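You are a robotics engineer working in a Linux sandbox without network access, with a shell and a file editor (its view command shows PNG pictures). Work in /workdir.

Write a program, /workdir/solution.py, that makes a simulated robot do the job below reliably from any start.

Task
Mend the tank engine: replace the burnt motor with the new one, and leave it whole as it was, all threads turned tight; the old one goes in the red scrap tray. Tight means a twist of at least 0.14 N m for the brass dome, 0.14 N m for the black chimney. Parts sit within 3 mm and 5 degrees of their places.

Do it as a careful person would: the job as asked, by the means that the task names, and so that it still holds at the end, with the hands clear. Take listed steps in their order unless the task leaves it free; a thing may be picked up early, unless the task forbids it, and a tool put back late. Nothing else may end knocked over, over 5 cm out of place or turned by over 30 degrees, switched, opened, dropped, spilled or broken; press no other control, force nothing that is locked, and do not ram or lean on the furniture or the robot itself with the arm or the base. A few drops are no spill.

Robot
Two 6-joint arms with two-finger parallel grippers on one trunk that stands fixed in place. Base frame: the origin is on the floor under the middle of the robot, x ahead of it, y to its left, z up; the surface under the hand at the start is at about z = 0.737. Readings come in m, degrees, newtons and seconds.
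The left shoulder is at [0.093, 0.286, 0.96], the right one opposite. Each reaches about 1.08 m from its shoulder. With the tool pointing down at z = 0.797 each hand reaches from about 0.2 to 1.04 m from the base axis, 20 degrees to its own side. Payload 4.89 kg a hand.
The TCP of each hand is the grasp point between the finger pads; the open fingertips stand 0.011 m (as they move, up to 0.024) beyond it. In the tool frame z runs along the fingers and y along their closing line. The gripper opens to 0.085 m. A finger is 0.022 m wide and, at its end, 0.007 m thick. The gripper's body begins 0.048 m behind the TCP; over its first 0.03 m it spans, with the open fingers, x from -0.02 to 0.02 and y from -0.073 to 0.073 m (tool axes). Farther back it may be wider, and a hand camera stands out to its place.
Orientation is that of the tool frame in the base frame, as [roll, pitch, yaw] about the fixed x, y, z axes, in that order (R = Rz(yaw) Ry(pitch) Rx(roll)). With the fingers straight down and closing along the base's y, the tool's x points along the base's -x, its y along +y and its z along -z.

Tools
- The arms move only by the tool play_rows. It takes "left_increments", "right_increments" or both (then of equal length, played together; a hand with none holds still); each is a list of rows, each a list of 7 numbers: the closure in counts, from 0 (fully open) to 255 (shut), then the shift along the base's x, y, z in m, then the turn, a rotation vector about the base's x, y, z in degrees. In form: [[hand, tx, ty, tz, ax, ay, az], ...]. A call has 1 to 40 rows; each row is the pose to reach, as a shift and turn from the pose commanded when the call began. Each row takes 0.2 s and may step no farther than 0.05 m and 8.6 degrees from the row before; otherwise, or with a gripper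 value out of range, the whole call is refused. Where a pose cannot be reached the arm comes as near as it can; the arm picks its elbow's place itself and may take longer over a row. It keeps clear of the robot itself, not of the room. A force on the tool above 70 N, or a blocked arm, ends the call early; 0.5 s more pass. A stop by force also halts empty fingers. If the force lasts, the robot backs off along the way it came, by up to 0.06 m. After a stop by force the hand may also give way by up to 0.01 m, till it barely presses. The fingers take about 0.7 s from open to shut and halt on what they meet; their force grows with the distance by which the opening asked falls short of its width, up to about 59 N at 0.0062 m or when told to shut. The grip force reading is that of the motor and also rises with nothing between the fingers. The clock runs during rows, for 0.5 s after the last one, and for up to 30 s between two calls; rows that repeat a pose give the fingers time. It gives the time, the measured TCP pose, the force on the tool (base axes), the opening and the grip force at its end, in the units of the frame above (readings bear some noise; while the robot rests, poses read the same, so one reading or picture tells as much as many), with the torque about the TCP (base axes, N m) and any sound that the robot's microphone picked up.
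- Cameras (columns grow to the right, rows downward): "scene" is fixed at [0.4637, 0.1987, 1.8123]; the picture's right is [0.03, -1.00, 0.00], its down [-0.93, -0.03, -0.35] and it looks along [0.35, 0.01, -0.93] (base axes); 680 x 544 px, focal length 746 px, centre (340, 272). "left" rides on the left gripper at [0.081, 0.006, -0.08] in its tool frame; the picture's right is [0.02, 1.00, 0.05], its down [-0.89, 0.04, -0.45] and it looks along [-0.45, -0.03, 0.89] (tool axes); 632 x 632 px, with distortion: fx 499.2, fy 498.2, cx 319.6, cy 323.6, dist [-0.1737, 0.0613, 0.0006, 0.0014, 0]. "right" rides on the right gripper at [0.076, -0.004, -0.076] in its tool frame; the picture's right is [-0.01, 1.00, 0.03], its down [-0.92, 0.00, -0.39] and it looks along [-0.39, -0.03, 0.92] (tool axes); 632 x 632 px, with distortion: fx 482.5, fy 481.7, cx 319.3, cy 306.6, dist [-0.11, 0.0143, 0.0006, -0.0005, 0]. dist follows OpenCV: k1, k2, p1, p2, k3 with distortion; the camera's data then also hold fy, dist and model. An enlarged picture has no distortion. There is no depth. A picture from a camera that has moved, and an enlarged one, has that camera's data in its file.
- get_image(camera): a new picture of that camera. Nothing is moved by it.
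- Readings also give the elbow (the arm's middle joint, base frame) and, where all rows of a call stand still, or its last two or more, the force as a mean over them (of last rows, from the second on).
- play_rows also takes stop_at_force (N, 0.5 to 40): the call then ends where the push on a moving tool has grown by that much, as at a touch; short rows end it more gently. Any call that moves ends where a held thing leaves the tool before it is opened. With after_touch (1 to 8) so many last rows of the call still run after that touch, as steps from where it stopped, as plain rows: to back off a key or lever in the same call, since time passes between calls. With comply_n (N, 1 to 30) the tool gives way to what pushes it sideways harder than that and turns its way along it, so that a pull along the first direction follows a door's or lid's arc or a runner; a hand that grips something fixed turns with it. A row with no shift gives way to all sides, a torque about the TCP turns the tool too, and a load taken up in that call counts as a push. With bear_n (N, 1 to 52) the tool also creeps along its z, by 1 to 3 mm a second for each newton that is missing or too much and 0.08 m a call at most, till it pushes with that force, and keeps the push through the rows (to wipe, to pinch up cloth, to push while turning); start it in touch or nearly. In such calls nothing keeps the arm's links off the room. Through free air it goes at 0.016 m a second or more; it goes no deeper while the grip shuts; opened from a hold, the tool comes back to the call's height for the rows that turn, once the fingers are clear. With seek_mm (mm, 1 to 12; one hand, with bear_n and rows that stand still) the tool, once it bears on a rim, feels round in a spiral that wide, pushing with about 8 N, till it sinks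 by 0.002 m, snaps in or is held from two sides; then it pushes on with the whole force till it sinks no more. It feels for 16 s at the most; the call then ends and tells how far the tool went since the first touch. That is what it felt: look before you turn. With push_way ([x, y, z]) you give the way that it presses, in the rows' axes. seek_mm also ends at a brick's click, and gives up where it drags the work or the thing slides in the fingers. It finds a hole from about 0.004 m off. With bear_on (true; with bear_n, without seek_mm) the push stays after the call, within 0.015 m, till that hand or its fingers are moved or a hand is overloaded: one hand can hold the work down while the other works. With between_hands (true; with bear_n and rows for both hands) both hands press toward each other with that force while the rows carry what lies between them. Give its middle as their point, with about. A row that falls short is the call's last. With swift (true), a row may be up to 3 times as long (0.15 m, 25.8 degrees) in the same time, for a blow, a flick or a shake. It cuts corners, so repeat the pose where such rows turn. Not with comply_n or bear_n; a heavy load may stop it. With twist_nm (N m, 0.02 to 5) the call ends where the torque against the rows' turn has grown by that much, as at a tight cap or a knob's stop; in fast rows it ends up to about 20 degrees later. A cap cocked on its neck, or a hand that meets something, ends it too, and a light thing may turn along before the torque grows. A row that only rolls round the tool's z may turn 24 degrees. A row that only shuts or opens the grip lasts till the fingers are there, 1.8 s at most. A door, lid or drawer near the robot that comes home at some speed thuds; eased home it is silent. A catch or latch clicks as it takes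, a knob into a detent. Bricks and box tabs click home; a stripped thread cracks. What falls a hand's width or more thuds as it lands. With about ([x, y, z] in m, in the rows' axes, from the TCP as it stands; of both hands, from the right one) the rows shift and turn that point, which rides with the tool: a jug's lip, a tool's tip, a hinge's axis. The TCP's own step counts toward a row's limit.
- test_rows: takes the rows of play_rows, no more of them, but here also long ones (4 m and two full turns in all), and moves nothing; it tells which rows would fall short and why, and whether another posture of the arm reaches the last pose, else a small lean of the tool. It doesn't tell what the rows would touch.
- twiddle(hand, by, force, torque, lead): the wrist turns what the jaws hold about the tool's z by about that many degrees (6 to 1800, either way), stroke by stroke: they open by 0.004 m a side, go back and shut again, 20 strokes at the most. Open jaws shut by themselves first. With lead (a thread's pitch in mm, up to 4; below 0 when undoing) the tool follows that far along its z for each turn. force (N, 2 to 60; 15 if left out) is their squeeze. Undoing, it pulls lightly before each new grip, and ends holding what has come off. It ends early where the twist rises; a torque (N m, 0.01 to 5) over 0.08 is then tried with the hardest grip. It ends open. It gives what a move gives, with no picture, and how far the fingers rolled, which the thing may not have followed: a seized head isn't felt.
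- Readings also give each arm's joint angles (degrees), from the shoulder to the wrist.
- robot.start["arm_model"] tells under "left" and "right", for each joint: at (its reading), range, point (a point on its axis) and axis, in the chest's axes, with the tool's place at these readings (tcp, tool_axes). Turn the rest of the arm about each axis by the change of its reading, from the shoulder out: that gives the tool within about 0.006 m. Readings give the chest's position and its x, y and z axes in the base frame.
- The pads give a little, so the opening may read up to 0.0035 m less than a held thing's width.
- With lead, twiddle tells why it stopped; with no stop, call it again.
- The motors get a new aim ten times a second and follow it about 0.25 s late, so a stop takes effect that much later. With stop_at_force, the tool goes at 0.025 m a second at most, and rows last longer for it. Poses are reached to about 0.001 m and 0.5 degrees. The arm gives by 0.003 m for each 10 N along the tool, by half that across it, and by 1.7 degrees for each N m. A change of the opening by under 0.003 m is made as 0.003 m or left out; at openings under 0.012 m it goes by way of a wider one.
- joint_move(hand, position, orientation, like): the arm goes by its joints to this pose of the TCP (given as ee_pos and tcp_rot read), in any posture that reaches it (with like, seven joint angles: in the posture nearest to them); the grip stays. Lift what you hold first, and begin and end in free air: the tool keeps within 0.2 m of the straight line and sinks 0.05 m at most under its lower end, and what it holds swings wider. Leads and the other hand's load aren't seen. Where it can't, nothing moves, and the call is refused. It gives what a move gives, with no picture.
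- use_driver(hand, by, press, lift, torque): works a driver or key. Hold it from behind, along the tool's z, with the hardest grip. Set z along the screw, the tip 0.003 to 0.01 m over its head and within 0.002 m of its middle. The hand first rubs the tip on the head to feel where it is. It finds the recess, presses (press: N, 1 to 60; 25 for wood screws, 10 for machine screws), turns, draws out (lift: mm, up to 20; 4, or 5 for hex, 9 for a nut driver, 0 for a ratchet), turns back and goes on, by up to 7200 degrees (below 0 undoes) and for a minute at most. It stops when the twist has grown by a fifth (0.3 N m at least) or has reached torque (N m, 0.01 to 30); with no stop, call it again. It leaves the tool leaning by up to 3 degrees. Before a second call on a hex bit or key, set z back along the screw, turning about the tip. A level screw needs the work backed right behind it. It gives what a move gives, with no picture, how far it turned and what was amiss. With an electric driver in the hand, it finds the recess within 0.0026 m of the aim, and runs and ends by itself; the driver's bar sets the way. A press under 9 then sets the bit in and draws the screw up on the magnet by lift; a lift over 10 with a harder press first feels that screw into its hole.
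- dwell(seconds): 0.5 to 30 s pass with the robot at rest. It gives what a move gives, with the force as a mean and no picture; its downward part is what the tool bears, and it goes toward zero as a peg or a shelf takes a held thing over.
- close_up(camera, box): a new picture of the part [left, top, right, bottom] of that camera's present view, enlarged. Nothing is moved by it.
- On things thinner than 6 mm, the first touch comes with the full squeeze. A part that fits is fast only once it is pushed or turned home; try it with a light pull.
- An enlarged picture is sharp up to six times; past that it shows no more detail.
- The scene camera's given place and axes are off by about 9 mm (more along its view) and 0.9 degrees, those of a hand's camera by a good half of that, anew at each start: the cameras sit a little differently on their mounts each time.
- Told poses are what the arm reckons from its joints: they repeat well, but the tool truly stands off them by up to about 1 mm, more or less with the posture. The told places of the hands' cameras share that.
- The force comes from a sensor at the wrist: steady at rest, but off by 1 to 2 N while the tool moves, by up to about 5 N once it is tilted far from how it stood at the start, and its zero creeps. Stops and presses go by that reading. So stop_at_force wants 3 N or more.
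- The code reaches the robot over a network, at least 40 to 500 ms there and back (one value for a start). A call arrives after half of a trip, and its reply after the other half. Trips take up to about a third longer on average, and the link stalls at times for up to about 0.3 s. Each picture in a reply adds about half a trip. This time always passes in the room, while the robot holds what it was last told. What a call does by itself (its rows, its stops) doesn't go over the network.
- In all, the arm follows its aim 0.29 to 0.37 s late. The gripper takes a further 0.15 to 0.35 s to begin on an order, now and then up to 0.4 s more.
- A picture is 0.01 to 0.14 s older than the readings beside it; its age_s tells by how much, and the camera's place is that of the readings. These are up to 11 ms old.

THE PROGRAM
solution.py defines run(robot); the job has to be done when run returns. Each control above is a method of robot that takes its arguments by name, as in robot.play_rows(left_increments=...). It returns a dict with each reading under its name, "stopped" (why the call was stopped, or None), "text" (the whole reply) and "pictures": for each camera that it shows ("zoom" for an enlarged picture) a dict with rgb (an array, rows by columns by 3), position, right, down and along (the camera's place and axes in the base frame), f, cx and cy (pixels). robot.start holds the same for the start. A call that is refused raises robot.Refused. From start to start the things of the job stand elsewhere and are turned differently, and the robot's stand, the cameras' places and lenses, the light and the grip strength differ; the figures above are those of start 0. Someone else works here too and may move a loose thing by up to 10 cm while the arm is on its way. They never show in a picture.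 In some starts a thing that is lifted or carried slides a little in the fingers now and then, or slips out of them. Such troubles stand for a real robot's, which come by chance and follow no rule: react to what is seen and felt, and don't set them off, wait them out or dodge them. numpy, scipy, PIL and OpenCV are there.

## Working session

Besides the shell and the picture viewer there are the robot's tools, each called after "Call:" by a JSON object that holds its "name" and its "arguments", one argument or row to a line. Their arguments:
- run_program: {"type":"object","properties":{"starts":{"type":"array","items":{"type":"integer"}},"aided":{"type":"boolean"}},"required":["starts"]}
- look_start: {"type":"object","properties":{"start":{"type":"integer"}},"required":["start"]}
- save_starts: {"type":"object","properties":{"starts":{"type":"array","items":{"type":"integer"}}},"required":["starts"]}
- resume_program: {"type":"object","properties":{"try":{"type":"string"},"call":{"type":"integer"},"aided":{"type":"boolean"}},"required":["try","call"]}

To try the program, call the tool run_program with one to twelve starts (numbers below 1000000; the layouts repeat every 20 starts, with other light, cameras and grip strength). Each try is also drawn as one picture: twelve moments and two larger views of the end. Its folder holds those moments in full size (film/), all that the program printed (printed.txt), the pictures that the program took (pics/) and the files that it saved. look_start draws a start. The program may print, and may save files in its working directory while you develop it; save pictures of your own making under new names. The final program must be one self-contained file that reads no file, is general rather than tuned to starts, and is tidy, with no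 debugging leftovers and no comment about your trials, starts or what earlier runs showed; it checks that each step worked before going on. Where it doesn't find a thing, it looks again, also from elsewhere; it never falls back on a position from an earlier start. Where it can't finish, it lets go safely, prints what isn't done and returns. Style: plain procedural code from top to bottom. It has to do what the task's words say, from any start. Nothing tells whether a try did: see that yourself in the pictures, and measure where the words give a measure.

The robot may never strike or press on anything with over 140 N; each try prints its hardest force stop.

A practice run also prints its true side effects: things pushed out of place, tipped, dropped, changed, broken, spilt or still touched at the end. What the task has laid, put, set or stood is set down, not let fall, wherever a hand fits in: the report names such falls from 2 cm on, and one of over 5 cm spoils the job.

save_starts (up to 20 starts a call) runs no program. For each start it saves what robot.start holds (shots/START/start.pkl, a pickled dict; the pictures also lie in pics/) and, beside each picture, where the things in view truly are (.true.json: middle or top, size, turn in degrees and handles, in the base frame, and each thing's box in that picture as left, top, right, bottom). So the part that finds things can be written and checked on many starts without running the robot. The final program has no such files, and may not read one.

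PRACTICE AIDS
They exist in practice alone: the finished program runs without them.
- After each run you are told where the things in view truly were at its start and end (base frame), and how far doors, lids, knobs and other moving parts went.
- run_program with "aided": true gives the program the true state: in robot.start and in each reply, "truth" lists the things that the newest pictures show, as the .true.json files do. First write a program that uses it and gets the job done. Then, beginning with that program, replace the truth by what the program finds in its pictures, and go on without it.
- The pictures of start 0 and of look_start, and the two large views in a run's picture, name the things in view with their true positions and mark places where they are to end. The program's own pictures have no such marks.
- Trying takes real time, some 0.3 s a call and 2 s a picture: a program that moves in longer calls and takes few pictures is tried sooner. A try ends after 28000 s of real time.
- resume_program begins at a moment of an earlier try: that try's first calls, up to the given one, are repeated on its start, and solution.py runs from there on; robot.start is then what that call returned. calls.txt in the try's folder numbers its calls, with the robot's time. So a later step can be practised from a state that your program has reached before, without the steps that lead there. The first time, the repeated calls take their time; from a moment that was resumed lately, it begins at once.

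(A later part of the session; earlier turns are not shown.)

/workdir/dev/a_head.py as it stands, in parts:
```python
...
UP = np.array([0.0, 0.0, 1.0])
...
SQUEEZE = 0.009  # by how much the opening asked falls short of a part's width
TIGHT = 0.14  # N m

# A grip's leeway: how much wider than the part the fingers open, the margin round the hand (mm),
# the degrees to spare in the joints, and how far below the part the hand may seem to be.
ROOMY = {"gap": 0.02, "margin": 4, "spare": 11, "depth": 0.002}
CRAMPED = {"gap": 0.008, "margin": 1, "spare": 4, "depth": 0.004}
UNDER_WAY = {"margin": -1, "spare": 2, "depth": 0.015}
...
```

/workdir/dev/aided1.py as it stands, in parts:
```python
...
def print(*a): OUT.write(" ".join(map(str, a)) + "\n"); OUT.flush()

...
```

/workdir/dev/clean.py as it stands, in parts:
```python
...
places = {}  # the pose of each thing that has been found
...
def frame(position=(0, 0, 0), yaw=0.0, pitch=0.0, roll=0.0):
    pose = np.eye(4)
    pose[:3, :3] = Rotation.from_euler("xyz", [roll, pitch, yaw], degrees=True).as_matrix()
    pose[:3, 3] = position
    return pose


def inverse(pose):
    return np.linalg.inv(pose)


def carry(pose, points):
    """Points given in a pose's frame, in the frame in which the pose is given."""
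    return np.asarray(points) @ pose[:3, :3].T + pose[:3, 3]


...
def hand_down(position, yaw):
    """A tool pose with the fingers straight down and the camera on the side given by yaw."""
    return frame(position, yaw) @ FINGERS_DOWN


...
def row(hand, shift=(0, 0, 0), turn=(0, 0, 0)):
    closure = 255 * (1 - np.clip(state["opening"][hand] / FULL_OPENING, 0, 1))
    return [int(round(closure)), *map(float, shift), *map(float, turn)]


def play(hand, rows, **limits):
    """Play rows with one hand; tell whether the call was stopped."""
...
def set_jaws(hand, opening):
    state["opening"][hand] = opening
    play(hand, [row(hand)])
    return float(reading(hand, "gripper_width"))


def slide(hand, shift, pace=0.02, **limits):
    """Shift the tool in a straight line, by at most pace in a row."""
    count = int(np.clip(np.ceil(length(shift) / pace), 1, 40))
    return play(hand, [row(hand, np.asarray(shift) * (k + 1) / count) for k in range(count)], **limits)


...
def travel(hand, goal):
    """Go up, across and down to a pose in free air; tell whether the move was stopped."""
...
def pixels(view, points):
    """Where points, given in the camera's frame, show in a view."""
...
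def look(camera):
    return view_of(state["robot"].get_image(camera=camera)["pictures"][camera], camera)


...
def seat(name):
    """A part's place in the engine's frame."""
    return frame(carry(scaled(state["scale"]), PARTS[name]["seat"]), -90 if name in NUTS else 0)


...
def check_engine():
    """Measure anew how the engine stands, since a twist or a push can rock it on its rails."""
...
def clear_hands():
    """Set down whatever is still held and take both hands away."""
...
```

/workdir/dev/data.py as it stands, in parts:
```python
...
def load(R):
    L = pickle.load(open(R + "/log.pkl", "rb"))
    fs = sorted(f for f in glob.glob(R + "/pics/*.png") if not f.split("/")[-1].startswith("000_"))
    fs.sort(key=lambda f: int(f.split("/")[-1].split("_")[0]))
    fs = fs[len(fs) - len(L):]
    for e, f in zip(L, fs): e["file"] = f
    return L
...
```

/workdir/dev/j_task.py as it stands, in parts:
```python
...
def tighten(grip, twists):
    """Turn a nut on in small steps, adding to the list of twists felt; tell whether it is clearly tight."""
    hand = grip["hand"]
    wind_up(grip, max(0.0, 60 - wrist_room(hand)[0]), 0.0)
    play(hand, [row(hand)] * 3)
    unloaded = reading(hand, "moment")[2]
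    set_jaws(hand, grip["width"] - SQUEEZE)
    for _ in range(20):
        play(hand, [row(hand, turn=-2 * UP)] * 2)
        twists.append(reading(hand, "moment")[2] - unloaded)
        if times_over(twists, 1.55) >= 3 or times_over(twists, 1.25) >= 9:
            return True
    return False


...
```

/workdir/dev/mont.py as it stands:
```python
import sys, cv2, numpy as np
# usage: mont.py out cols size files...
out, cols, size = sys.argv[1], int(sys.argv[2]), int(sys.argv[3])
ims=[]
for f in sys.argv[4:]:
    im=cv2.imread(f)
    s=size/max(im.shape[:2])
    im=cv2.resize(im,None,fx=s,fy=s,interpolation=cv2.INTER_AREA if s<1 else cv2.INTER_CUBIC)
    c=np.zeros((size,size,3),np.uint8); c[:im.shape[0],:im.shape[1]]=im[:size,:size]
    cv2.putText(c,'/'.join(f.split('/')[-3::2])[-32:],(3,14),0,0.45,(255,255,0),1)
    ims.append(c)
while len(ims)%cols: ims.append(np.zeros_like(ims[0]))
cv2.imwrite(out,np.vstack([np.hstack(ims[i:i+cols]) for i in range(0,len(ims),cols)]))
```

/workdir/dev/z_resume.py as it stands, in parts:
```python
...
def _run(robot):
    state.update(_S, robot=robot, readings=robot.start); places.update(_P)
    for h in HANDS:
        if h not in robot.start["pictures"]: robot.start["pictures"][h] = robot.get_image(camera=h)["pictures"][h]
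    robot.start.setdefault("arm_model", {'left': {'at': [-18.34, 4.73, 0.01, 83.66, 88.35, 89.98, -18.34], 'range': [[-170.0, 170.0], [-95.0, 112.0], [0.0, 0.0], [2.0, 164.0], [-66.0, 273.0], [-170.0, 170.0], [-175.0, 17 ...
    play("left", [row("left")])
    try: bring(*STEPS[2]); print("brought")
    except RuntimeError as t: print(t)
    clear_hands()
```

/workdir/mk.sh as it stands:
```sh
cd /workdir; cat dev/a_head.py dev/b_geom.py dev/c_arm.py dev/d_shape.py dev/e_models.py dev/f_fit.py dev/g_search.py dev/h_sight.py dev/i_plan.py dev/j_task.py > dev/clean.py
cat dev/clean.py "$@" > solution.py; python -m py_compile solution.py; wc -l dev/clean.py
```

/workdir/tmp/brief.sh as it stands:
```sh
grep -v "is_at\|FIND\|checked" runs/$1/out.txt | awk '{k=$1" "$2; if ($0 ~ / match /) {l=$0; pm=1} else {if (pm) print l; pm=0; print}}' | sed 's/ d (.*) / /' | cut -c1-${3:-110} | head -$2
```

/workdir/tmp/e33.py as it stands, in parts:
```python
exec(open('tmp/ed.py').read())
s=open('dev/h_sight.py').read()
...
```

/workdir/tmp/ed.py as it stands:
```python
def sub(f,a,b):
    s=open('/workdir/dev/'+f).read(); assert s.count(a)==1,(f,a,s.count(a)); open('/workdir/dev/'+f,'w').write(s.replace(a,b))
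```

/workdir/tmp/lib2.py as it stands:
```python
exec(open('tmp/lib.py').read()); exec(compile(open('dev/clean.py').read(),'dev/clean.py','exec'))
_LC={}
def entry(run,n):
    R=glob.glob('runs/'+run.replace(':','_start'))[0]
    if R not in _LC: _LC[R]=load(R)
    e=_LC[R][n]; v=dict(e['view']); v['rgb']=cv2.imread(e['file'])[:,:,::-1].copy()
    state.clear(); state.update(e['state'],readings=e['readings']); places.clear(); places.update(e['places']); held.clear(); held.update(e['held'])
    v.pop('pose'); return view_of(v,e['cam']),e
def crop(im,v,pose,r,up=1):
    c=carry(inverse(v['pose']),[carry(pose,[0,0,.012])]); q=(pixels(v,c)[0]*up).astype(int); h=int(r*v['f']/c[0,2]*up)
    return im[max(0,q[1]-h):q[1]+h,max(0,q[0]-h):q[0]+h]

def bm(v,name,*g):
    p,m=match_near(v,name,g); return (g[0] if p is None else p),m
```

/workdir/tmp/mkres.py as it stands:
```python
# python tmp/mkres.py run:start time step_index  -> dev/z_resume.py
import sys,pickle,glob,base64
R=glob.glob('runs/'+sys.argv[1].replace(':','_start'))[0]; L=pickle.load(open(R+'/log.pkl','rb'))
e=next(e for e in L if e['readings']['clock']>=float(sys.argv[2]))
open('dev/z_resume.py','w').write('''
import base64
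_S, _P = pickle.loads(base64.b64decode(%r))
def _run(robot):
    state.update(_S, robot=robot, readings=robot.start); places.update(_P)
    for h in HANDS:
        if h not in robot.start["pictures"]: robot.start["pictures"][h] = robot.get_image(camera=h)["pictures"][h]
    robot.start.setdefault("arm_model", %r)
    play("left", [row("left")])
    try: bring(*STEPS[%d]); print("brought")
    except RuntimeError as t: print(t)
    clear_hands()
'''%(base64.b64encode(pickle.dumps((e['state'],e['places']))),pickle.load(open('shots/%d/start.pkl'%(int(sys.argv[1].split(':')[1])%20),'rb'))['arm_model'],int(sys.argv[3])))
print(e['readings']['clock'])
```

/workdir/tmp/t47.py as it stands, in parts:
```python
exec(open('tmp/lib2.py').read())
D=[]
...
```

```bash
cd /workdir && awk '/BRING .*dome.*engine/{p=1} p' runs/031_start155/out.txt | sed 's/ d (.*) / /' | cut -c1-190; cat tmp/t40.py; echo; for f in runs/0{20,21,22,23,24,28}_*/out.txt; do awk -v f=$f '/surveyed/{s=$NF} /BRING .*chimney.*engine/{p=1} p&&/checked/{print f, substr(s,1,5), $0; exit}' $f; done | sed 's/runs.//; s/.out.txt//; s/checked//; s/False//' | awk '{y=$5; a=$9; t=$11; gsub(/\)/,"",t); if (y*y>2.2||a*a>1||t>1.2) print; n++} END{print n}'
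```

```text
 383.7 BRING ('dome', 'engine')
 383.7   grip left (0.0 0.0 28.7 | yaw 0.0 tilt 0.0) 0.02
 388.6     v50 dome match 0.98 (635.7 179.8 757.6 | yaw -165.7 tilt 0.0) 
 397.4   take True
 399.8     v51 engine match 0.95 (727.4 162.8 801.4 | yaw -77.4 tilt 0.7) 
 401.4     v52 engine match 0.85 (728.5 163.1 800.8 | yaw -76.9 tilt 0.7) 
 401.4     v53 dome match 0.96 (718.8 200.9 874.0 | yaw -167.6 tilt 0.5) HELD
 407.1   lower engine True short 2.5
 419.6       roll -340 False room -0 [ 0.3  0.1 -0.1] [-0.01  0.08 -0.01] 0.0221
 434.5       roll -340 False room 0 [-0.2 -0.2  2.7] [-0.12  0.01  0.02] 0.0221
 452.3       roll -340 False room -0 [-1.8  1.4  0. ] [0.   0.1  0.01] 0.0221
 463.5       TEXT left {'twist_nm': 0.08} [ 1.  -0.4 -0.5] stopped in row 7 (left hand): the torque grew by the amount asked; the commanded pose is now the measured one
 463.5       roll -341 True room 301 [ 1.  -0.4 -0.5] [ 0.1  0.  -0.1] 0.0221
 483.3   tighten True [0.09 0.13 0.14 0.15 0.2  0.2  0.22 0.23 0.26]
 483.3   screwed True [-0.01, -0.01, -0.01, -0.04, 0.08, 0.0, 0.12, 0.14, 0.13, 0.19, 0.19, 0.21, 0.22, 0.25]
 486.7     v54 engine match 0.92 (726.1 162.9 801.1 | yaw -80.2 tilt 0.5) 
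 486.7     v55 dome match 0.98 (719.5 201.2 852.1 | yaw -78.4 tilt 0.7) 
 486.7   is_at dome engine True (-0.2 0.5 0.7 | yaw 91.8 tilt 0.2)
 486.7 BRING ('chimney', 'engine')
 501.3 checked (-0.4 -3.3 -0.3 | yaw -4.5 tilt 0.7) False
 501.3   grip left (0.0 0.0 39.2 | yaw 0.0 tilt 0.0) 0.02
 504.7     v59 chimney match 0.99 (654.9 100.2 757.4 | yaw -165.6 tilt 0.1) 
 513.6   take True
 515.8     v60 engine match 0.98 (726.0 163.2 800.8 | yaw -80.1 tilt 0.6) 
 517.5     v61 engine match 0.97 (725.8 163.4 800.9 | yaw -80.1 tilt 0.6) 
 517.5     v62 chimney match 0.97 (732.6 124.6 872.1 | yaw -170.5 tilt 0.6) HELD
 523.3   lower engine True short 2.7
 535.5       roll -340 False room -0 [ 0.1 -2.5  2.6] [0.04 0.03 0.01] 0.0207
 549.4       roll -340 False room -0 [-0.5 -0.1  2.8] [-0.02 -0.01  0.02] 0.0207
 566.8       roll -340 False room 0 [ 0.4 -0.3 -0.3] [ 0.01  0.03 -0.02] 0.0204
 577.7       TEXT left {'twist_nm': 0.08} [ 1. -1.  0.] stopped in row 8 (left hand): the torque grew by the amount asked; the commanded pose is now the measured one
 577.7       roll -340 True room 299 [ 1. -1.  0.] [ 0.1  -0.16 -0.12] 0.0207
 592.4   tighten True [0.14 0.15 0.17 0.24 0.25 0.27]
 592.4   screwed True [-0.01, 0.0, -0.12, -0.01, 0.01, -0.01, -0.01, 0.0, 0.13, 0.16, 0.14, 0.23, 0.24, 0.26]
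 595.5     v63 engine match 0.94 (723.6 160.9 801.0 | yaw -76.9 tilt 0.5) 
 595.5     v64 chimney match 0.88 (732.4 121.4 850.8 | yaw -72.2 tilt 0.4) 
 595.5   is_at chimney engine True (0.3 0.2 0.2 | yaw 94.7 tilt 0.3)
 600.3 END cpu 30 views 65 calls 244
import pickle,sys,numpy as np
run=sys.argv[1]; t0,t1=float(sys.argv[2]),float(sys.argv[3])
C=pickle.load(open('runs/%s/calls.pkl'%run,'rb'))
for c in C:
    if t0<=c['clock']<=t1:
        h=c['hand']
        print('%7.1f n%2d cl%3d rz%7.1f'%(c['clock'],len(c['rows']),c['rows'][-1][0],c['rows'][-1][6]),'yaw %.1f'%c[h+'_tcp_rot'][2],'pos',np.round(np.array(c[h+'_ee_pos'])*1000,1),'F',c[h+'_force'],'M',c[h+'_moment'],'w',c[h+'_gripper_width'],'g',c[h+'_grip_force'],c['stopped'] and 'STOP' or '')

021_start95 0.952  542.4  (0.0 -3.4 -0.0 | yaw -3.6 tilt 0.5) 
024_start115 0.952  575.7  (-0.0 -3.1 -0.3 | yaw -4.2 tilt 0.8) 
55
```

```bash
cd /workdir && sh tmp/brief.sh 031_start145 400 170 | awk '/BRING .*burnt/{p=1} /BRING .*new/{p=0} p'
```

```text
 356.4 BRING ('burnt motor', 'tray')
 356.4   grip right (0.0 0.0 32.1 | yaw 0.0 tilt 0.0) 0.02
 363.0     v37 burnt motor match 0.92 (770.1 -263.8 810.5 | yaw -105.3 tilt 0.1) 
 373.8   take True
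 384.1   lower down (-215.5 -92.2 -50.1 | yaw 0.0 tilt 0.0) True short 1.3
 388.2     v38 burnt motor match 0.98 (737.7 -28.1 760.1 | yaw -104.9 tilt 0.3) 
 405.1   grip right (4.4 0.0 31.6 | yaw 0.0 tilt 15.0) 0.02
 411.3     v42 burnt motor match 0.95 (737.7 -27.8 759.3 | yaw -104.8 tilt 0.3) 
 421.2   take True
 424.1     v43 tray match 0.85 (909.1 10.1 756.9 | yaw 111.4 tilt 0.3) 
 429.9   lower down (-291.6 64.3 -48.7 | yaw 0.4 tilt 0.3) True short 3.0
 433.6     v44 burnt motor match 0.97 (907.0 6.0 763.5 | yaw -104.8 tilt 0.3) 
```

```bash
cd /workdir && python tmp/t40.py 031_start155 463 487 | cut -c1-170; python tmp/t40.py 031_start155 577 596 | cut -c1-170; grep -n " 38[0-9]\.[0-9] s" runs/031_start155/calls.txt; python - <<'EOF'
import cv2
i=cv2.imread('runs/030_start145/film/00_0s.png'); print(i.shape)
import glob
fs=sorted(glob.glob('runs/030_start1*/film/00_0s.png'))
import numpy as np
ims=[cv2.resize(cv2.imread(f)[130:310,200:440],(400,300),interpolation=cv2.INTER_CUBIC) for f in fs[:8]]
cv2.imwrite('tmp/a.png',np.vstack([np.hstack(ims[:4]),np.hstack(ims[4:])]))
EOF
```

```text
  463.5 n39 cl197 rz -340.6 yaw -56.0 pos [719.4 201.4 880.1] F [1.0, -0.4, -0.5] M [0.1, 0.0, -0.1] w 0.0221 g 24.8 STOP
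  465.3 n 2 cl149 rz    0.0 yaw -56.0 pos [719.4 201.4 880.1] F [0.2, -0.4, -0.3] M [0.06, -0.03, -0.02] w 0.0354 g 0.1 
  466.4 n 2 cl149 rz    0.0 yaw -56.0 pos [719.4 201.4 880.1] F [0.2, -0.3, -0.3] M [0.04, -0.03, -0.01] w 0.0354 g 0.1 
  467.6 n 2 cl149 rz    0.0 yaw -56.0 pos [719.9 200.4 880.1] F [0.0, -0.1, -0.2] M [0.02, -0.04, -0.01] w 0.0354 g 0.2 
  469.1 n 3 cl149 rz    0.0 yaw -56.0 pos [719.9 200.4 880.2] F [0.4, -0.5, -0.3] M [0.08, 0.01, -0.01] w 0.0354 g 0.0 
  471.5 n 1 cl215 rz    0.0 yaw -56.1 pos [719.9 200.4 880.3] F [0.2, -0.4, -0.2] M [0.07, -0.03, -0.04] w 0.0221 g 85.4 
  472.6 n 2 cl215 rz   -2.0 yaw -57.7 pos [719.9 200.4 880.2] F [0.2, 0.2, 0.3] M [0.1, 0.08, 0.08] w 0.0221 g 85.4 
  473.8 n 2 cl215 rz   -2.0 yaw -59.7 pos [719.9 200.5 880.3] F [0.5, -1.2, -0.3] M [0.01, -0.03, 0.0] w 0.0221 g 85.8 
  475.0 n 2 cl215 rz   -2.0 yaw -61.8 pos [719.9 200.5 880.3] F [0.4, 0.2, 0.0] M [-0.11, 0.05, 0.12] w 0.0221 g 85.6 
  476.2 n 2 cl215 rz   -2.0 yaw -63.6 pos [719.8 200.5 880.3] F [-0.1, -0.2, -0.1] M [-0.05, -0.04, 0.14] w 0.0221 g 85.5 
  477.4 n 2 cl215 rz   -2.0 yaw -65.4 pos [719.8 200.5 880.3] F [-0.1, -0.4, 0.1] M [0.0, -0.08, 0.13] w 0.0221 g 85.1 
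  478.6 n 2 cl215 rz   -2.0 yaw -67.6 pos [719.8 200.8 880.3] F [0.4, -0.1, 0.0] M [-0.05, 0.01, 0.19] w 0.0221 g 85.7 
  479.7 n 2 cl215 rz   -2.0 yaw -69.3 pos [719.9 201.  880. ] F [0.4, 0.6, -0.3] M [-0.01, -0.01, 0.19] w 0.0221 g 85.8 
  480.9 n 2 cl215 rz   -2.0 yaw -71.5 pos [719.7 201.  880. ] F [1.1, 2.9, -0.3] M [0.05, -0.1, 0.21] w 0.0221 g 85.9 
  482.1 n 2 cl215 rz   -2.0 yaw -73.2 pos [719.8 201.4 880.1] F [0.8, 3.1, -0.1] M [-0.05, -0.06, 0.22] w 0.0221 g 85.3 
  483.3 n 2 cl215 rz   -2.0 yaw -75.2 pos [719.6 201.4 880.1] F [1.0, 3.1, -0.2] M [0.09, 0.0, 0.25] w 0.0221 g 85.1 
  484.9 n 1 cl128 rz    0.0 yaw -75.8 pos [719.3 200.4 880.2] F [0.5, -0.3, -0.2] M [0.04, 0.0, -0.02] w 0.0428 g 0.0 
  486.7 n 5 cl128 rz    0.0 yaw -75.8 pos [719.3 199.5 943.3] F [0.6, -0.4, -0.5] M [0.04, 0.04, -0.02] w 0.0428 g 0.0 
  577.7 n39 cl201 rz -339.8 yaw -64.2 pos [732.8 123.5 889.2] F [1.0, -1.0, 0.0] M [0.1, -0.16, -0.12] w 0.0207 g 21.9 STOP
  579.3 n 2 cl153 rz    0.0 yaw -64.2 pos [732.7 123.5 889.1] F [0.2, -0.5, -0.5] M [0.08, -0.02, -0.01] w 0.0343 g 0.0 
  580.5 n 2 cl153 rz    0.0 yaw -64.2 pos [732.8 123.4 890.2] F [0.6, -0.4, -0.3] M [0.07, 0.02, 0.01] w 0.0343 g 0.1 
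  581.7 n 2 cl153 rz   -0.0 yaw -64.2 pos [733.  123.4 889.3] F [0.7, -0.5, -0.5] M [0.08, 0.04, -0.01] w 0.0343 g 0.1 
  583.0 n 3 cl153 rz    0.0 yaw -64.2 pos [733.  123.3 889.3] F [0.5, -0.5, -0.4] M [0.07, 0.01, -0.01] w 0.0343 g 0.1 
  585.2 n 1 cl219 rz    0.0 yaw -64.2 pos [733.  123.3 889.4] F [0.6, -0.6, -0.3] M [0.08, 0.03, 0.0] w 0.0207 g 86.9 
  586.4 n 2 cl219 rz   -2.0 yaw -65.6 pos [732.  123.3 889.6] F [-0.5, -0.5, 0.3] M [0.07, 0.18, 0.13] w 0.0207 g 86.9 
  587.6 n 2 cl219 rz   -2.0 yaw -67.8 pos [732.4 123.1 889.5] F [-0.3, -0.6, -0.6] M [0.07, 0.21, 0.16] w 0.0207 g 86.8 
  588.8 n 2 cl219 rz   -2.0 yaw -69.6 pos [732.3 123.  889.4] F [-0.3, -1.1, -0.1] M [0.06, 0.06, 0.14] w 0.0207 g 86.6 
  590.0 n 2 cl219 rz   -2.0 yaw -71.7 pos [732.4 123.1 889.5] F [-2.1, -1.9, -0.3] M [-0.03, 0.18, 0.23] w 0.0207 g 86.3 
  591.2 n 2 cl219 rz   -2.0 yaw -73.4 pos [731.9 123.1 889.5] F [-0.6, -0.6, -0.3] M [0.04, 0.25, 0.24] w 0.0207 g 86.7 
  592.4 n 2 cl219 rz   -2.0 yaw -75.4 pos [732.3 123.1 889.5] F [-2.3, -2.4, 0.2] M [0.12, 0.28, 0.26] w 0.0207 g 87.3 
  593.8 n 1 cl132 rz    0.0 yaw -76.0 pos [732.5 123.4 889.7] F [0.1, -0.5, -0.2] M [0.07, -0.03, -0.01] w 0.0408 g 0.1 
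  595.5 n 5 cl132 rz   -0.0 yaw -76.0 pos [732.2 122.5 953.7] F [0.5, -0.5, -0.6] M [0.08, 0.03, -0.01] w 0.0408 g 0.1 
195:195 380.4 s play_rows
196:196 381.9 s play_rows
197:197 383.7 s play_rows
198:198 383.9 s get_image
199:199 388.6 s play_rows
200:200 388.8 s close_up
(400, 640, 3)
```

View /workdir/tmp/a.png

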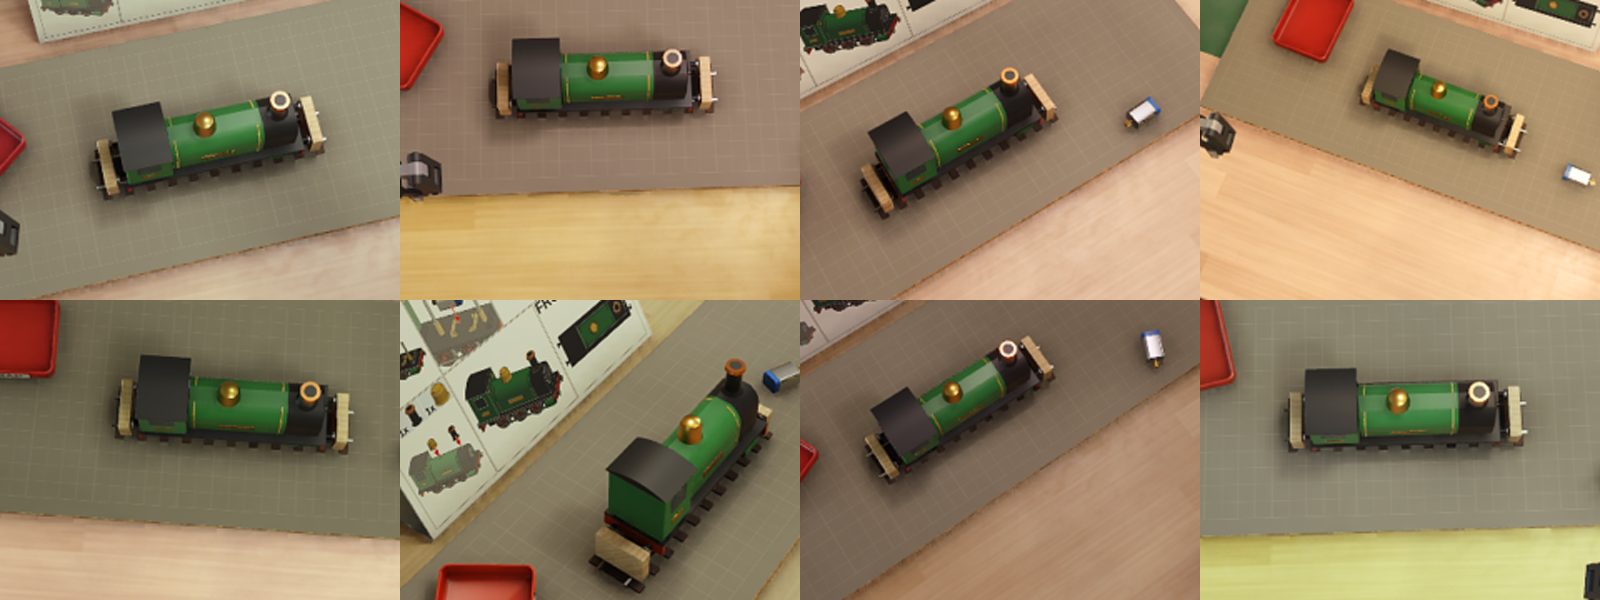

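```bash
cd /workdir && grep checked runs/031_start155/out.txt; for f in runs/0{20,21,22,23,24,28}_*/out.txt; do awk -v f=$f '/surveyed/{s=$NF} /BRING .*bar.*bench/{exit} /SLIP/{exit} /checked/{print f, substr(s,1,5), $0}' $f; done | sed 's/runs.//; s/.out.txt//; s/checked//; s/False//' | awk '{y=$5; a=$9; t=$11; gsub(/\)/,"",t); if (y*y>2.2||a*a>1||t>1.2) print; n++} END{print n}'
python - <<'EOF'
exec(open('tmp/ed.py').read())
sub('a_head.py','''TIGHT = 0.14  # N m
''','''TIGHT = 0.14  # N m

# How far the hand bears down on a tight nut, so that its twist does not turn the engine off the rails.
# The chimney stands beyond the front axle, where a push would only lift the rear wheels.
BEAR_DOWN = {"dome": 0.003, "chimney": 0.0}
''')
sub('j_task.py','''    set_jaws(hand, grip["width"] - SQUEEZE)
    for _ in range(20):''','''    set_jaws(hand, grip["width"] - SQUEEZE)
    slide(hand, -BEAR_DOWN[grip["name"]] * UP)
    for _ in range(20):''')
EOF
sed -i 's/try: bring(\*STEPS\[%d\]); print("brought")/try: [(bring(*s), check_engine()) for s in STEPS[%d:]]; print("brought")/' tmp/mkres.py
python tmp/mkres.py 031:155 383.6 8 && sh mk.sh dev/z_log.py dev/z_resume.py
```

```text
 147.4 checked (0.1 -0.1 -0.1 | yaw -0.1 tilt 0.5) False
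 213.9 checked (0.4 -0.5 -0.4 | yaw -1.5 tilt 0.7) False
 501.3 checked (-0.4 -3.3 -0.3 | yaw -4.5 tilt 0.7) False
020_start92 0.954  138.3  (-0.0 -0.2 0.0 | yaw 0.4 tilt 1.4) 
021_start95 0.952  152.1  (0.2 -1.1 -0.0 | yaw -1.5 tilt 0.6) 
021_start95 0.952  224.9  (0.6 -2.1 0.0 | yaw -2.4 tilt 0.5) 
117
383.7
1530 dev/clean.py
```

Call:
{"name": "resume_program", "arguments": {
  "try": "031_start155",
  "call": 197
}}

```text
start 155: the program ran to its end; ended at 623 s after 125 calls; force stops 0; side effects: none; picture: runs/032_start155/film.png
truly, at the start (base frame, m): new motor middle [0.764, -0.048, 0.767], turned 31.0 degrees; saddle tank boiler middle [0.728, 0.172, 0.826], turned -76.0 degrees; brass dome middle [0.72, 0.202, 0.863], turned -76.0 degrees; black chimney middle [0.739, 0.125, 0.868], turned -148.0 degrees; engine scrap top [0.744, 0.454, 0.761], turned 22.0 degrees; red scrap tray middle [0.744, 0.454, 0.769], turned 22.0 degrees; tank engine chassis middle [0.722, 0.196, 0.816], turned -76.0 degrees
truly, at the end (base frame, m): saddle tank boiler middle [0.727, 0.171, 0.826], turned -80.0 degrees; brass dome middle [0.722, 0.203, 0.863], turned -6.0 degrees; black chimney middle [0.736, 0.124, 0.867], turned -34.0 degrees; burnt motor middle [0.743, 0.457, 0.771], turned -75.0 degrees; engine scrap top [0.744, 0.454, 0.761], turned 22.0 degrees; red scrap tray middle [0.744, 0.454, 0.769], turned 22.0 degrees
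brought
```

```bash
cd /workdir && sed 's/ d (.*) / /' runs/032_start155/out.txt | cut -c1-170 | grep -v TEXT; python tmp/t40.py 032_start155 463 492 | cut -c1-170; grep -h "surveyed\|checked\|BRING" runs/0*_start{15,35,55,75,95,115}/out.txt | cut -c1-80 | grep -v "BRING .*\(bar\|motor\)" | tail -40
```

```text
 385.2 BRING ('dome', 'engine')
 385.2   grip left (0.0 0.0 28.7 | yaw 0.0 tilt 0.0) 0.02
 389.5     v0 dome match 0.98 (635.6 179.9 757.5 | yaw -165.8 tilt 0.0) 
 398.3   take True
 400.7     v1 engine match 0.95 (727.5 163.1 801.1 | yaw -77.4 tilt 0.8) 
 402.4     v2 engine match 0.87 (728.5 163.3 801.0 | yaw -76.9 tilt 0.7) 
 402.4     v3 dome match 0.96 (717.9 200.9 874.1 | yaw -167.5 tilt 0.5) HELD
 408.1   lower engine True short 1.9
 421.4       roll -341 False room -0 [-0.2 -0.1  3. ] [ 0.05 -0.03  0.  ] 0.0221
 436.4       roll -341 False room -0 [-0.1 -0.4  3.4] [0.13 0.03 0.01] 0.0221
 453.8       roll -340 False room -0 [ 0.7 -0.1  2.4] [0.02 0.02 0.  ] 0.0221
 464.9       roll -340 True room 301 [ 0.5 -1.1 -0.1] [ 0.04 -0.04 -0.09] 0.0221
 486.9   tighten True [0.14 0.14 0.17 0.17 0.18 0.2  0.22 0.28 0.36]
 486.9   screwed True [0.0, -0.01, -0.01, 0.09, 0.03, 0.14, 0.14, 0.17, 0.17, 0.18, 0.22, 0.28, 0.2, 0.36]
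 490.6     v4 engine match 0.94 (727.8 163.2 801.0 | yaw -79.3 tilt 0.6) 
 490.6     v5 dome match 0.98 (720.9 201.4 852.2 | yaw -79.8 tilt 0.7) 
 490.6   is_at dome engine True (-0.2 0.4 0.8 | yaw 89.5 tilt 0.2)
 505.4 checked (0.4 -1.1 -0.2 | yaw -3.6 tilt 0.6) False
 505.4 BRING ('chimney', 'engine')
 505.4   grip left (0.0 0.0 39.2 | yaw 0.0 tilt 0.0) 0.02
 508.1     v9 chimney match 0.99 (654.9 100.1 757.6 | yaw -165.7 tilt 0.1) 
 515.6   take True
 517.8     v10 engine match 0.94 (728.0 163.2 800.7 | yaw -79.3 tilt 0.6) 
 519.4     v11 engine match 0.96 (727.8 163.0 800.8 | yaw -79.3 tilt 0.6) 
 519.4     v12 chimney match 0.96 (736.2 123.7 872.4 | yaw -169.1 tilt 0.3) HELD
 525.4   lower engine True short 2.3
 538.1       roll -340 False room -0 [ 0.9 -1.   2.5] [0.06 0.04 0.01] 0.0207
 551.6       roll -340 False room -0 [ 1.2 -0.5  3.2] [ 0.    0.04 -0.01] 0.0207
 568.9       roll -341 False room -0 [ 2.5 -1.3  2.5] [ 0.02 -0.05  0.  ] 0.0204
 579.5       roll -340 True room 302 [-0.2 -0.5  0.3] [ 0.06 -0.02 -0.05] 0.0207
 600.2   tighten True [0.13 0.13 0.18 0.19 0.2  0.21 0.28 0.32 0.36]
 600.2   screwed True [0.0, -0.01, 0.0, 0.0, 0.11, 0.12, 0.12, 0.18, 0.17, 0.19, 0.2, 0.27, 0.31, 0.35]
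 604.0     v13 engine match 0.96 (728.0 163.4 801.5 | yaw -80.4 tilt 0.7) 
 604.0     v14 chimney match 0.89 (735.2 123.7 851.3 | yaw -81.9 tilt 0.8) 
 604.0   is_at chimney engine True (-0.0 0.1 0.1 | yaw 88.4 tilt 0.3)
 619.2 checked (-0.1 -1.2 -0.0 | yaw -4.7 tilt 0.7) False
 622.9 END cpu 4 views 18 calls 105
  464.9 n39 cl197 rz -340.2 yaw -56.5 pos [719.4 201.9 881. ] F [0.5, -1.1, -0.1] M [0.04, -0.04, -0.09] w 0.0221 g 24.1 STOP
  466.7 n 2 cl149 rz    0.0 yaw -56.4 pos [719.4 201.9 881. ] F [0.0, -0.3, -0.2] M [0.05, -0.06, -0.01] w 0.0354 g 0.4 
  467.9 n 2 cl149 rz    0.0 yaw -56.4 pos [719.2 200.9 880.1] F [0.2, -0.3, -0.4] M [0.04, -0.02, -0.01] w 0.0354 g 0.4 
  469.1 n 2 cl149 rz    0.0 yaw -56.4 pos [720.3 201.7 879.9] F [0.0, -0.4, -0.3] M [0.05, -0.05, 0.01] w 0.0354 g 0.1 
  470.5 n 3 cl149 rz    0.0 yaw -56.4 pos [720.3 201.7 879.9] F [-0.1, -0.2, -0.3] M [0.01, -0.04, 0.0] w 0.0354 g 0.1 
  472.7 n 1 cl215 rz    0.0 yaw -56.5 pos [720.  201.2 881.2] F [-1.1, -0.5, 2.4] M [0.04, -0.06, -0.01] w 0.0221 g 85.2 
  473.7 n 1 cl215 rz    0.0 yaw -56.5 pos [720.  201.2 881.2] F [-1.5, -0.4, 6.2] M [0.05, 0.0, -0.01] w 0.0221 g 85.1 
  474.9 n 2 cl215 rz   -2.0 yaw -58.0 pos [720.  201.2 881.1] F [-1.7, 0.1, 8.8] M [0.21, 0.12, 0.09] w 0.0221 g 85.4 
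  476.1 n 2 cl215 rz   -2.0 yaw -60.1 pos [720.  201.2 881.1] F [-1.3, -0.2, 8.1] M [-0.17, 0.08, 0.03] w 0.0221 g 85.5 
  477.3 n 2 cl215 rz   -2.0 yaw -62.0 pos [720.  201.3 881.1] F [-2.0, 0.5, 9.2] M [-0.12, 0.04, 0.14] w 0.0221 g 85.5 
  478.5 n 2 cl215 rz   -2.0 yaw -63.9 pos [720.1 201.3 881.1] F [-2.1, 0.7, 9.0] M [-0.18, 0.06, 0.14] w 0.0221 g 85.7 
  479.6 n 2 cl215 rz   -2.0 yaw -66.0 pos [720.1 201.4 881.1] F [-2.0, 0.4, 8.8] M [-0.24, 0.03, 0.17] w 0.0221 g 85.2 
  480.8 n 2 cl215 rz   -2.0 yaw -67.7 pos [720.1 201.4 881.1] F [-1.2, 0.4, 8.2] M [-0.23, 0.08, 0.17] w 0.0221 g 85.4 
  482.0 n 2 cl215 rz   -2.0 yaw -70.0 pos [720.3 201.4 881.1] F [-1.2, 0.0, 8.4] M [0.08, 0.07, 0.18] w 0.0221 g 85.3 
  483.2 n 2 cl215 rz   -2.0 yaw -71.6 pos [720.3 201.4 881.1] F [-0.9, 0.0, 7.8] M [-0.13, 0.12, 0.22] w 0.0221 g 84.8 
  484.4 n 2 cl215 rz   -2.0 yaw -73.6 pos [720.7 201.9 881. ] F [-0.7, 0.8, 7.5] M [-0.13, -0.04, 0.28] w 0.0221 g 85.2 
  485.7 n 2 cl215 rz   -2.0 yaw -75.9 pos [720.8 202.2 881.1] F [-0.7, 2.3, 8.8] M [0.08, 0.26, 0.2] w 0.0221 g 85.1 
  486.9 n 2 cl215 rz   -2.0 yaw -77.4 pos [721.  202.2 881.1] F [-1.1, 1.8, 8.8] M [0.05, 0.1, 0.36] w 0.0218 g 84.8 
  488.9 n 1 cl128 rz    0.0 yaw -77.5 pos [721.  202.3 881.1] F [0.1, -0.5, -0.3] M [0.05, -0.03, -0.01] w 0.0428 g 0.1 
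  490.6 n 5 cl128 rz    0.0 yaw -78.0 pos [720.3 200.5 942.2] F [0.2, -0.4, -0.7] M [0.05, -0.01, -0.01] w 0.0428 g 0.2 
 569.0 checked (0.4 -1.6 -0.3 | yaw -1.3 tilt 0.6) False
 605.5 checked (0.4 -1.6 -0.3 | yaw -1.4 tilt 0.5) False
 705.7 checked (0.4 -1.7 -0.3 | yaw -1.4 tilt 0.6) False
 770.8 BRING ('boiler', 'engine')
 818.5 checked (0.7 -1.7 0.2 | yaw -1.6 tilt 0.2) False
 854.9 BRING ('dome', 'engine')
 962.8 BRING ('chimney', 'engine')
 978.7 checked (0.5 -3.1 -0.0 | yaw -3.0 tilt 0.5) False
  46.9 surveyed (729.5 164.6 800.0 | yaw -75.4 tilt 0.6) 0.9555584541544665
  70.0 BRING ('dome', 'bench')
 157.1 BRING ('chimney', 'bench')
 172.8 checked (-0.0 -0.8 -0.2 | yaw -0.3 tilt 0.7) False
 236.6 BRING ('boiler', 'bench')
 251.9 checked (0.1 -1.0 -0.1 | yaw -0.4 tilt 0.6) False
 422.4 BRING ('boiler', 'engine')
 478.4 BRING ('dome', 'engine')
 607.1 BRING ('chimney', 'engine')
 625.1 checked (-0.1 -3.4 -0.2 | yaw -4.4 tilt 0.6) False
  37.7 surveyed (729.3 164.4 800.1 | yaw -75.5 tilt 0.3) 0.9529978261078216
  56.6 BRING ('dome', 'bench')
 138.7 BRING ('chimney', 'bench')
 152.1 checked (0.2 -1.1 -0.0 | yaw -1.5 tilt 0.6) False
 211.7 BRING ('boiler', 'bench')
 224.9 checked (0.6 -2.1 0.0 | yaw -2.4 tilt 0.5) False
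 372.4 BRING ('boiler', 'engine')
 420.4 BRING ('dome', 'engine')
 527.2 BRING ('chimney', 'engine')
 542.4 checked (0.0 -3.4 -0.0 | yaw -3.6 tilt 0.5) False
  39.9 surveyed (730.3 164.9 800.0 | yaw -75.3 tilt 0.5) 0.9528471295467605
  58.3 BRING ('dome', 'bench')
 135.3 BRING ('chimney', 'bench')
 147.8 checked (0.0 -0.4 0.1 | yaw -0.2 tilt 0.7) False
 204.4 BRING ('boiler', 'bench')
 216.9 checked (-0.0 -0.2 -0.4 | yaw -0.2 tilt 0.8) False
 281.1 checked (0.2 -0.0 0.1 | yaw -0.1 tilt 0.7) False
 373.2 checked (0.3 -0.4 0.3 | yaw -0.4 tilt 0.5) False
 432.4 BRING ('boiler', 'engine')
 463.1 BRING ('dome', 'engine')
 561.1 BRING ('chimney', 'engine')
 575.7 checked (-0.0 -3.1 -0.3 | yaw -4.2 tilt 0.8) Falsegrep: runs/0*_start35/out.txt: No such file or directory
```

```bash
cd /workdir && grep " 46[3-6]\.[0-9] s" runs/032_start155/calls.txt; python tmp/mkres.py 031:155 383.6 8 && python - <<'EOF'
s=open('dev/z_resume.py').read()
i=s.index('    play("left", [row("left")])')
s=s[:i]+'''    places["dome"] = places["engine"] @ seat("dome")
    set_jaws("left", 0.045); slide("left", 0.07 * UP); check_engine()
    for yaw, pitch in ((-90, -35), (0, -30), (180, -30)):
        try:
            P = places["bench"] @ frame([-0.035, 0, -0.03], yaw) @ frame(pitch=-pitch) @ hand_down([0, 0, 0.2], 0)
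            travel("left", P); look("left")
        except RuntimeError as t: print(t)
    clear_hands()
'''
open('dev/z_resume.py','w').write(s)
EOF
sh mk.sh dev/z_log.py dev/z_resume.py
```

```text
234 464.9 s play_rows
235 466.7 s play_rows
383.7
1530 dev/clean.py
```

Call:
{"name": "resume_program", "arguments": {
  "try": "032_start155",
  "call": 235
}}

```text
start 155: the program ran to its end; ended at 500 s after 17 calls; force stops 0; side effects: none; picture: runs/033_start155/film.png
truly, at the start (base frame, m): new motor middle [0.764, -0.048, 0.767], turned 31.0 degrees; saddle tank boiler middle [0.728, 0.172, 0.826], turned -76.0 degrees; brass dome middle [0.72, 0.202, 0.863], turned -76.0 degrees; black chimney middle [0.739, 0.125, 0.868], turned -148.0 degrees; engine scrap top [0.744, 0.454, 0.761], turned 22.0 degrees; red scrap tray middle [0.744, 0.454, 0.769], turned 22.0 degrees; tank engine chassis middle [0.722, 0.196, 0.816], turned -76.0 degrees
truly, at the end (base frame, m): saddle tank boiler middle [0.726, 0.17, 0.826], turned -78.0 degrees; brass dome middle [0.72, 0.202, 0.862], turned 15.0 degrees; black chimney middle [0.655, 0.101, 0.774], turned -30.0 degrees; burnt motor middle [0.743, 0.457, 0.771], turned -75.0 degrees; engine scrap top [0.744, 0.454, 0.761], turned 22.0 degrees
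```

```bash
cd /workdir && cut -c1-150 runs/033_start155/out.txt; P=runs/033_start155/pics; python dev/mont.py tmp/m.png 3 520 $(ls $P/*left.png | tail -3)
```

```text
 484.8 checked (0.8 -1.6 -0.2 | yaw -2.3 tilt 0.6) False
 500.3 END cpu 0 views 6 calls 9
```

View /workdir/tmp/m.png

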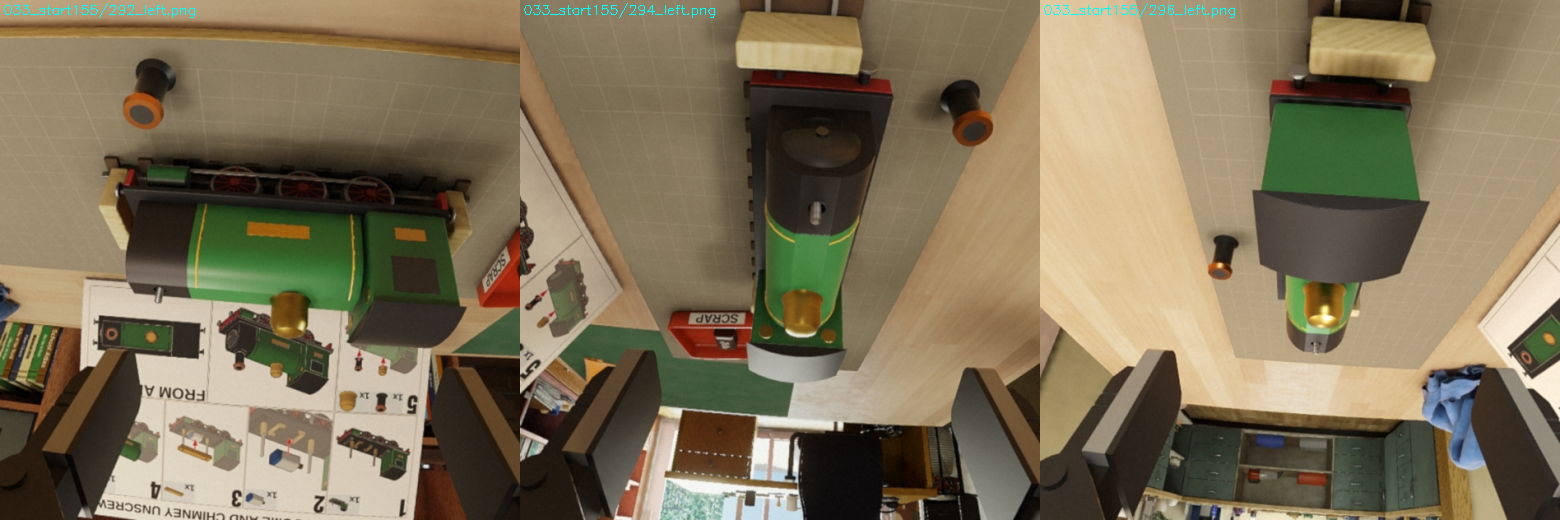

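```bash
cd /workdir && python - <<'EOF'
import json,glob,numpy as np
for k in range(20):
    T={}
    for f in glob.glob('shots/%d/pics/*.true.json'%k):
        d=json.load(open(f)); d=d if isinstance(d,list) else d.get('things',d)
        for t in (d if isinstance(d,list) else [dict(v,name=n) for n,v in d.items()]): T[t['name']]=t
    if k==15: print(T.keys())
    b,c=T.get('engine project board'),T.get('tank engine chassis')
    if b and c:
        tk=[q for q in b if 'turn' in q][0]; a=np.radians(b[tk]); d=(np.array(c['middle'])-b['middle'])*1000
        print(k,b[tk],c[tk],np.round([d[0]*np.cos(a)+d[1]*np.sin(a),-d[0]*np.sin(a)+d[1]*np.cos(a),d[2]],1),c['size'])
EOF
python dev/mont.py tmp/m.png 4 390 runs/030_start155/pics/0{20,23}_left.png $(ls runs/020_start92/pics/*{left,right}.png | sort | sed -n 8,9p)
```

```text
Traceback (most recent call last):
  File "<stdin>", line 10, in <module>
IndexError: list index out of range
```

View /workdir/tmp/m.png

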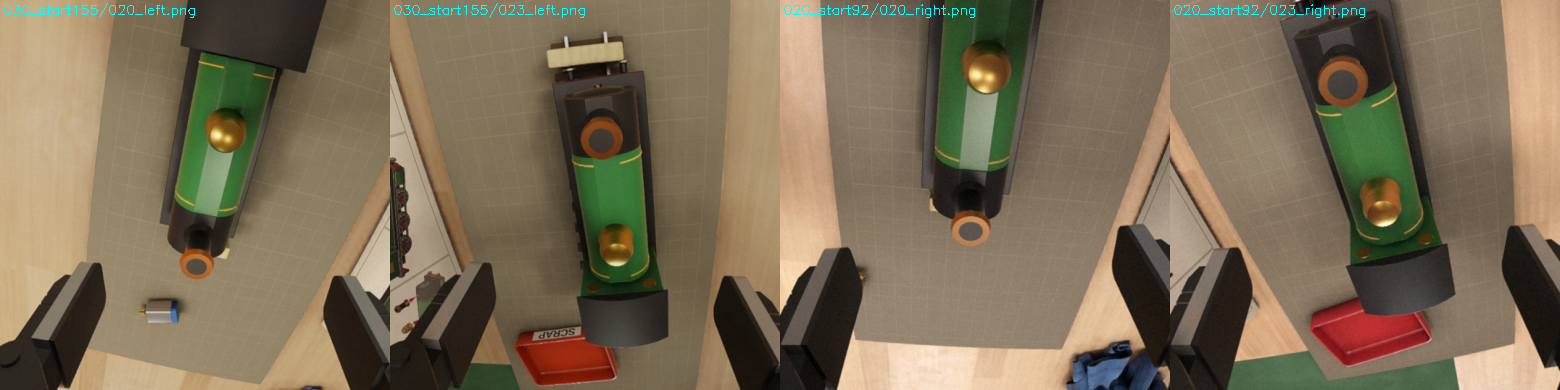

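```bash
cd /workdir && head -c 500 shots/15/pics/000_scene.true.json; echo; python - <<'EOF'
import json,glob,numpy as np
for k in range(20):
    T={}
    for f in glob.glob('shots/%d/pics/*.true.json'%k):
        d=json.load(open(f)); d=d if isinstance(d,list) else d.get('things',d)
        for t in (d if isinstance(d,list) else [dict(v,name=n) for n,v in d.items()]): T[t['name']]=t
    b,c=T.get('engine project board'),T.get('tank engine chassis')
    if b and c:
        tk=[q for q in b if 'yaw' in q or 'deg' in q][0]; a=np.radians(b[tk]); d=(np.array(c['middle'])-b['middle'])*1000
        print(k,b[tk],c[tk],np.round([d[0]*np.cos(a)+d[1]*np.sin(a),-d[0]*np.sin(a)+d[1]*np.cos(a),d[2]],1),c['size'])
    else: print(k,list(T))
EOF
```

```text
{"time_s": 0.0, "things": [{"name": "new motor", "centre": [0.764, -0.048, 0.767], "size": [0.048, 0.024, 0.019], "yaw": 31.0, "tilt": 0, "foot_top_z": [0.757, 0.777], "box": [509, 298, 529, 331]}, {"name": "saddle tank boiler", "centre": [0.728, 0.172, 0.826], "size": [0.144, 0.048, 0.05], "yaw": -75.0, "tilt": 0, "foot_top_z": [0.801, 0.852], "box": [329, 224, 431, 285]}, {"name": "brass dome", "centre": [0.72, 0.203, 0.863], "size": [0.025, 0.025, 0.022], "yaw": -75.0, "tilt": 0, "foot_top_z"
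0 ['new motor', 'saddle tank boiler', 'brass dome', 'black chimney', 'engine scrap']
1 ['new motor', 'saddle tank boiler', 'brass dome', 'black chimney', 'engine scrap', 'tank engine chassis', 'red scrap tray']
2 ['new motor', 'saddle tank boiler', 'brass dome', 'black chimney', 'engine scrap', 'tank engine chassis']Traceback (most recent call last):
  File "<stdin>", line 9, in <module>
KeyError: 'middle'
```

```bash
cd /workdir && python - <<'EOF'
import json,glob,numpy as np
for k in range(20):
    T={}
    for f in glob.glob('shots/%d/pics/*.true.json'%k):
        for t in json.load(open(f))['things']: T[t['name']]=t
    b,c=T.get('engine project board'),T.get('saddle tank boiler')
    if b and c:
        a=np.radians(b['yaw']); d=(np.array(c['centre'])-b['centre'])*1000
        print(k,b['yaw'],c['yaw'],np.round([d[0]*np.cos(a)+d[1]*np.sin(a),-d[0]*np.sin(a)+d[1]*np.cos(a),d[2]],1),c['size'])
    else: print(k,c and (c['yaw'],c['size']))
EOF
cat > tmp/t50.py <<'EOF'
exec(open('tmp/lib2.py').read())
ims=[]
for a in sys.argv[1:]:
    run,n=a.split(','); v,e=entry(run,int(n)); R=glob.glob('runs/'+run.replace(':','_start'))[0]
    B=load(R)[-1]['places']['bench']
    xs,ys=np.meshgrid(np.linspace(-.25,.25,750),np.linspace(.2,-.16,540))
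    P=carry(inverse(v['pose'])@B,np.c_[xs.ravel(),ys.ravel(),np.full(xs.size,-.048)])
    px=pixels(v,P).reshape(540,750,2).astype(np.float32)
    im=cv2.remap(v['rgb'][:,:,::-1].copy(),px[...,0],px[...,1],1)
    for y in (60,300,480): cv2.line(im,(0,y),(750,y),(255,255,0),1)
    ims.append(im)
cv2.imwrite('tmp/m.png',np.hstack(ims))
EOF
python tmp/t50.py 031:155,8 031:145,8
```

```text
0 (-75.0, [0.153, 0.051, 0.053])
1 (-93.0, [0.148, 0.05, 0.052])
2 (-101.0, [0.148, 0.05, 0.052])
3 -98.0 -98.0 [ 24.7 -17.7  57. ] [0.144, 0.048, 0.05]
4 (-91.0, [0.15, 0.05, 0.052])
5 (-105.0, [0.152, 0.051, 0.053])
6 -77.0 -77.0 [ 25.3 -19.2  60. ] [0.151, 0.051, 0.052]
7 (-81.0, [0.154, 0.052, 0.054])
8 -82.0 -82.0 [ 25.5 -19.7  59. ] [0.148, 0.05, 0.052]
9 -81.0 -81.0 [ 25.3 -19.2  59. ] [0.148, 0.05, 0.051]
10 (-76.0, [0.147, 0.049, 0.051])
11 (-98.0, [0.146, 0.049, 0.051])
12 (-91.0, [0.143, 0.048, 0.05])
13 -93.0 -93.0 [ 25.  -18.7  59. ] [0.148, 0.05, 0.052]
14 -101.0 -101.0 [ 25.  -18.6  59. ] [0.147, 0.049, 0.051]
15 (-75.0, [0.144, 0.048, 0.05])
16 (-81.0, [0.148, 0.05, 0.052])
17 (-101.0, [0.153, 0.051, 0.053])
18 -81.0 -81.0 [ 25.3 -19.2  57. ] [0.144, 0.048, 0.05]
19 (-88.0, [0.144, 0.048, 0.05])
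```

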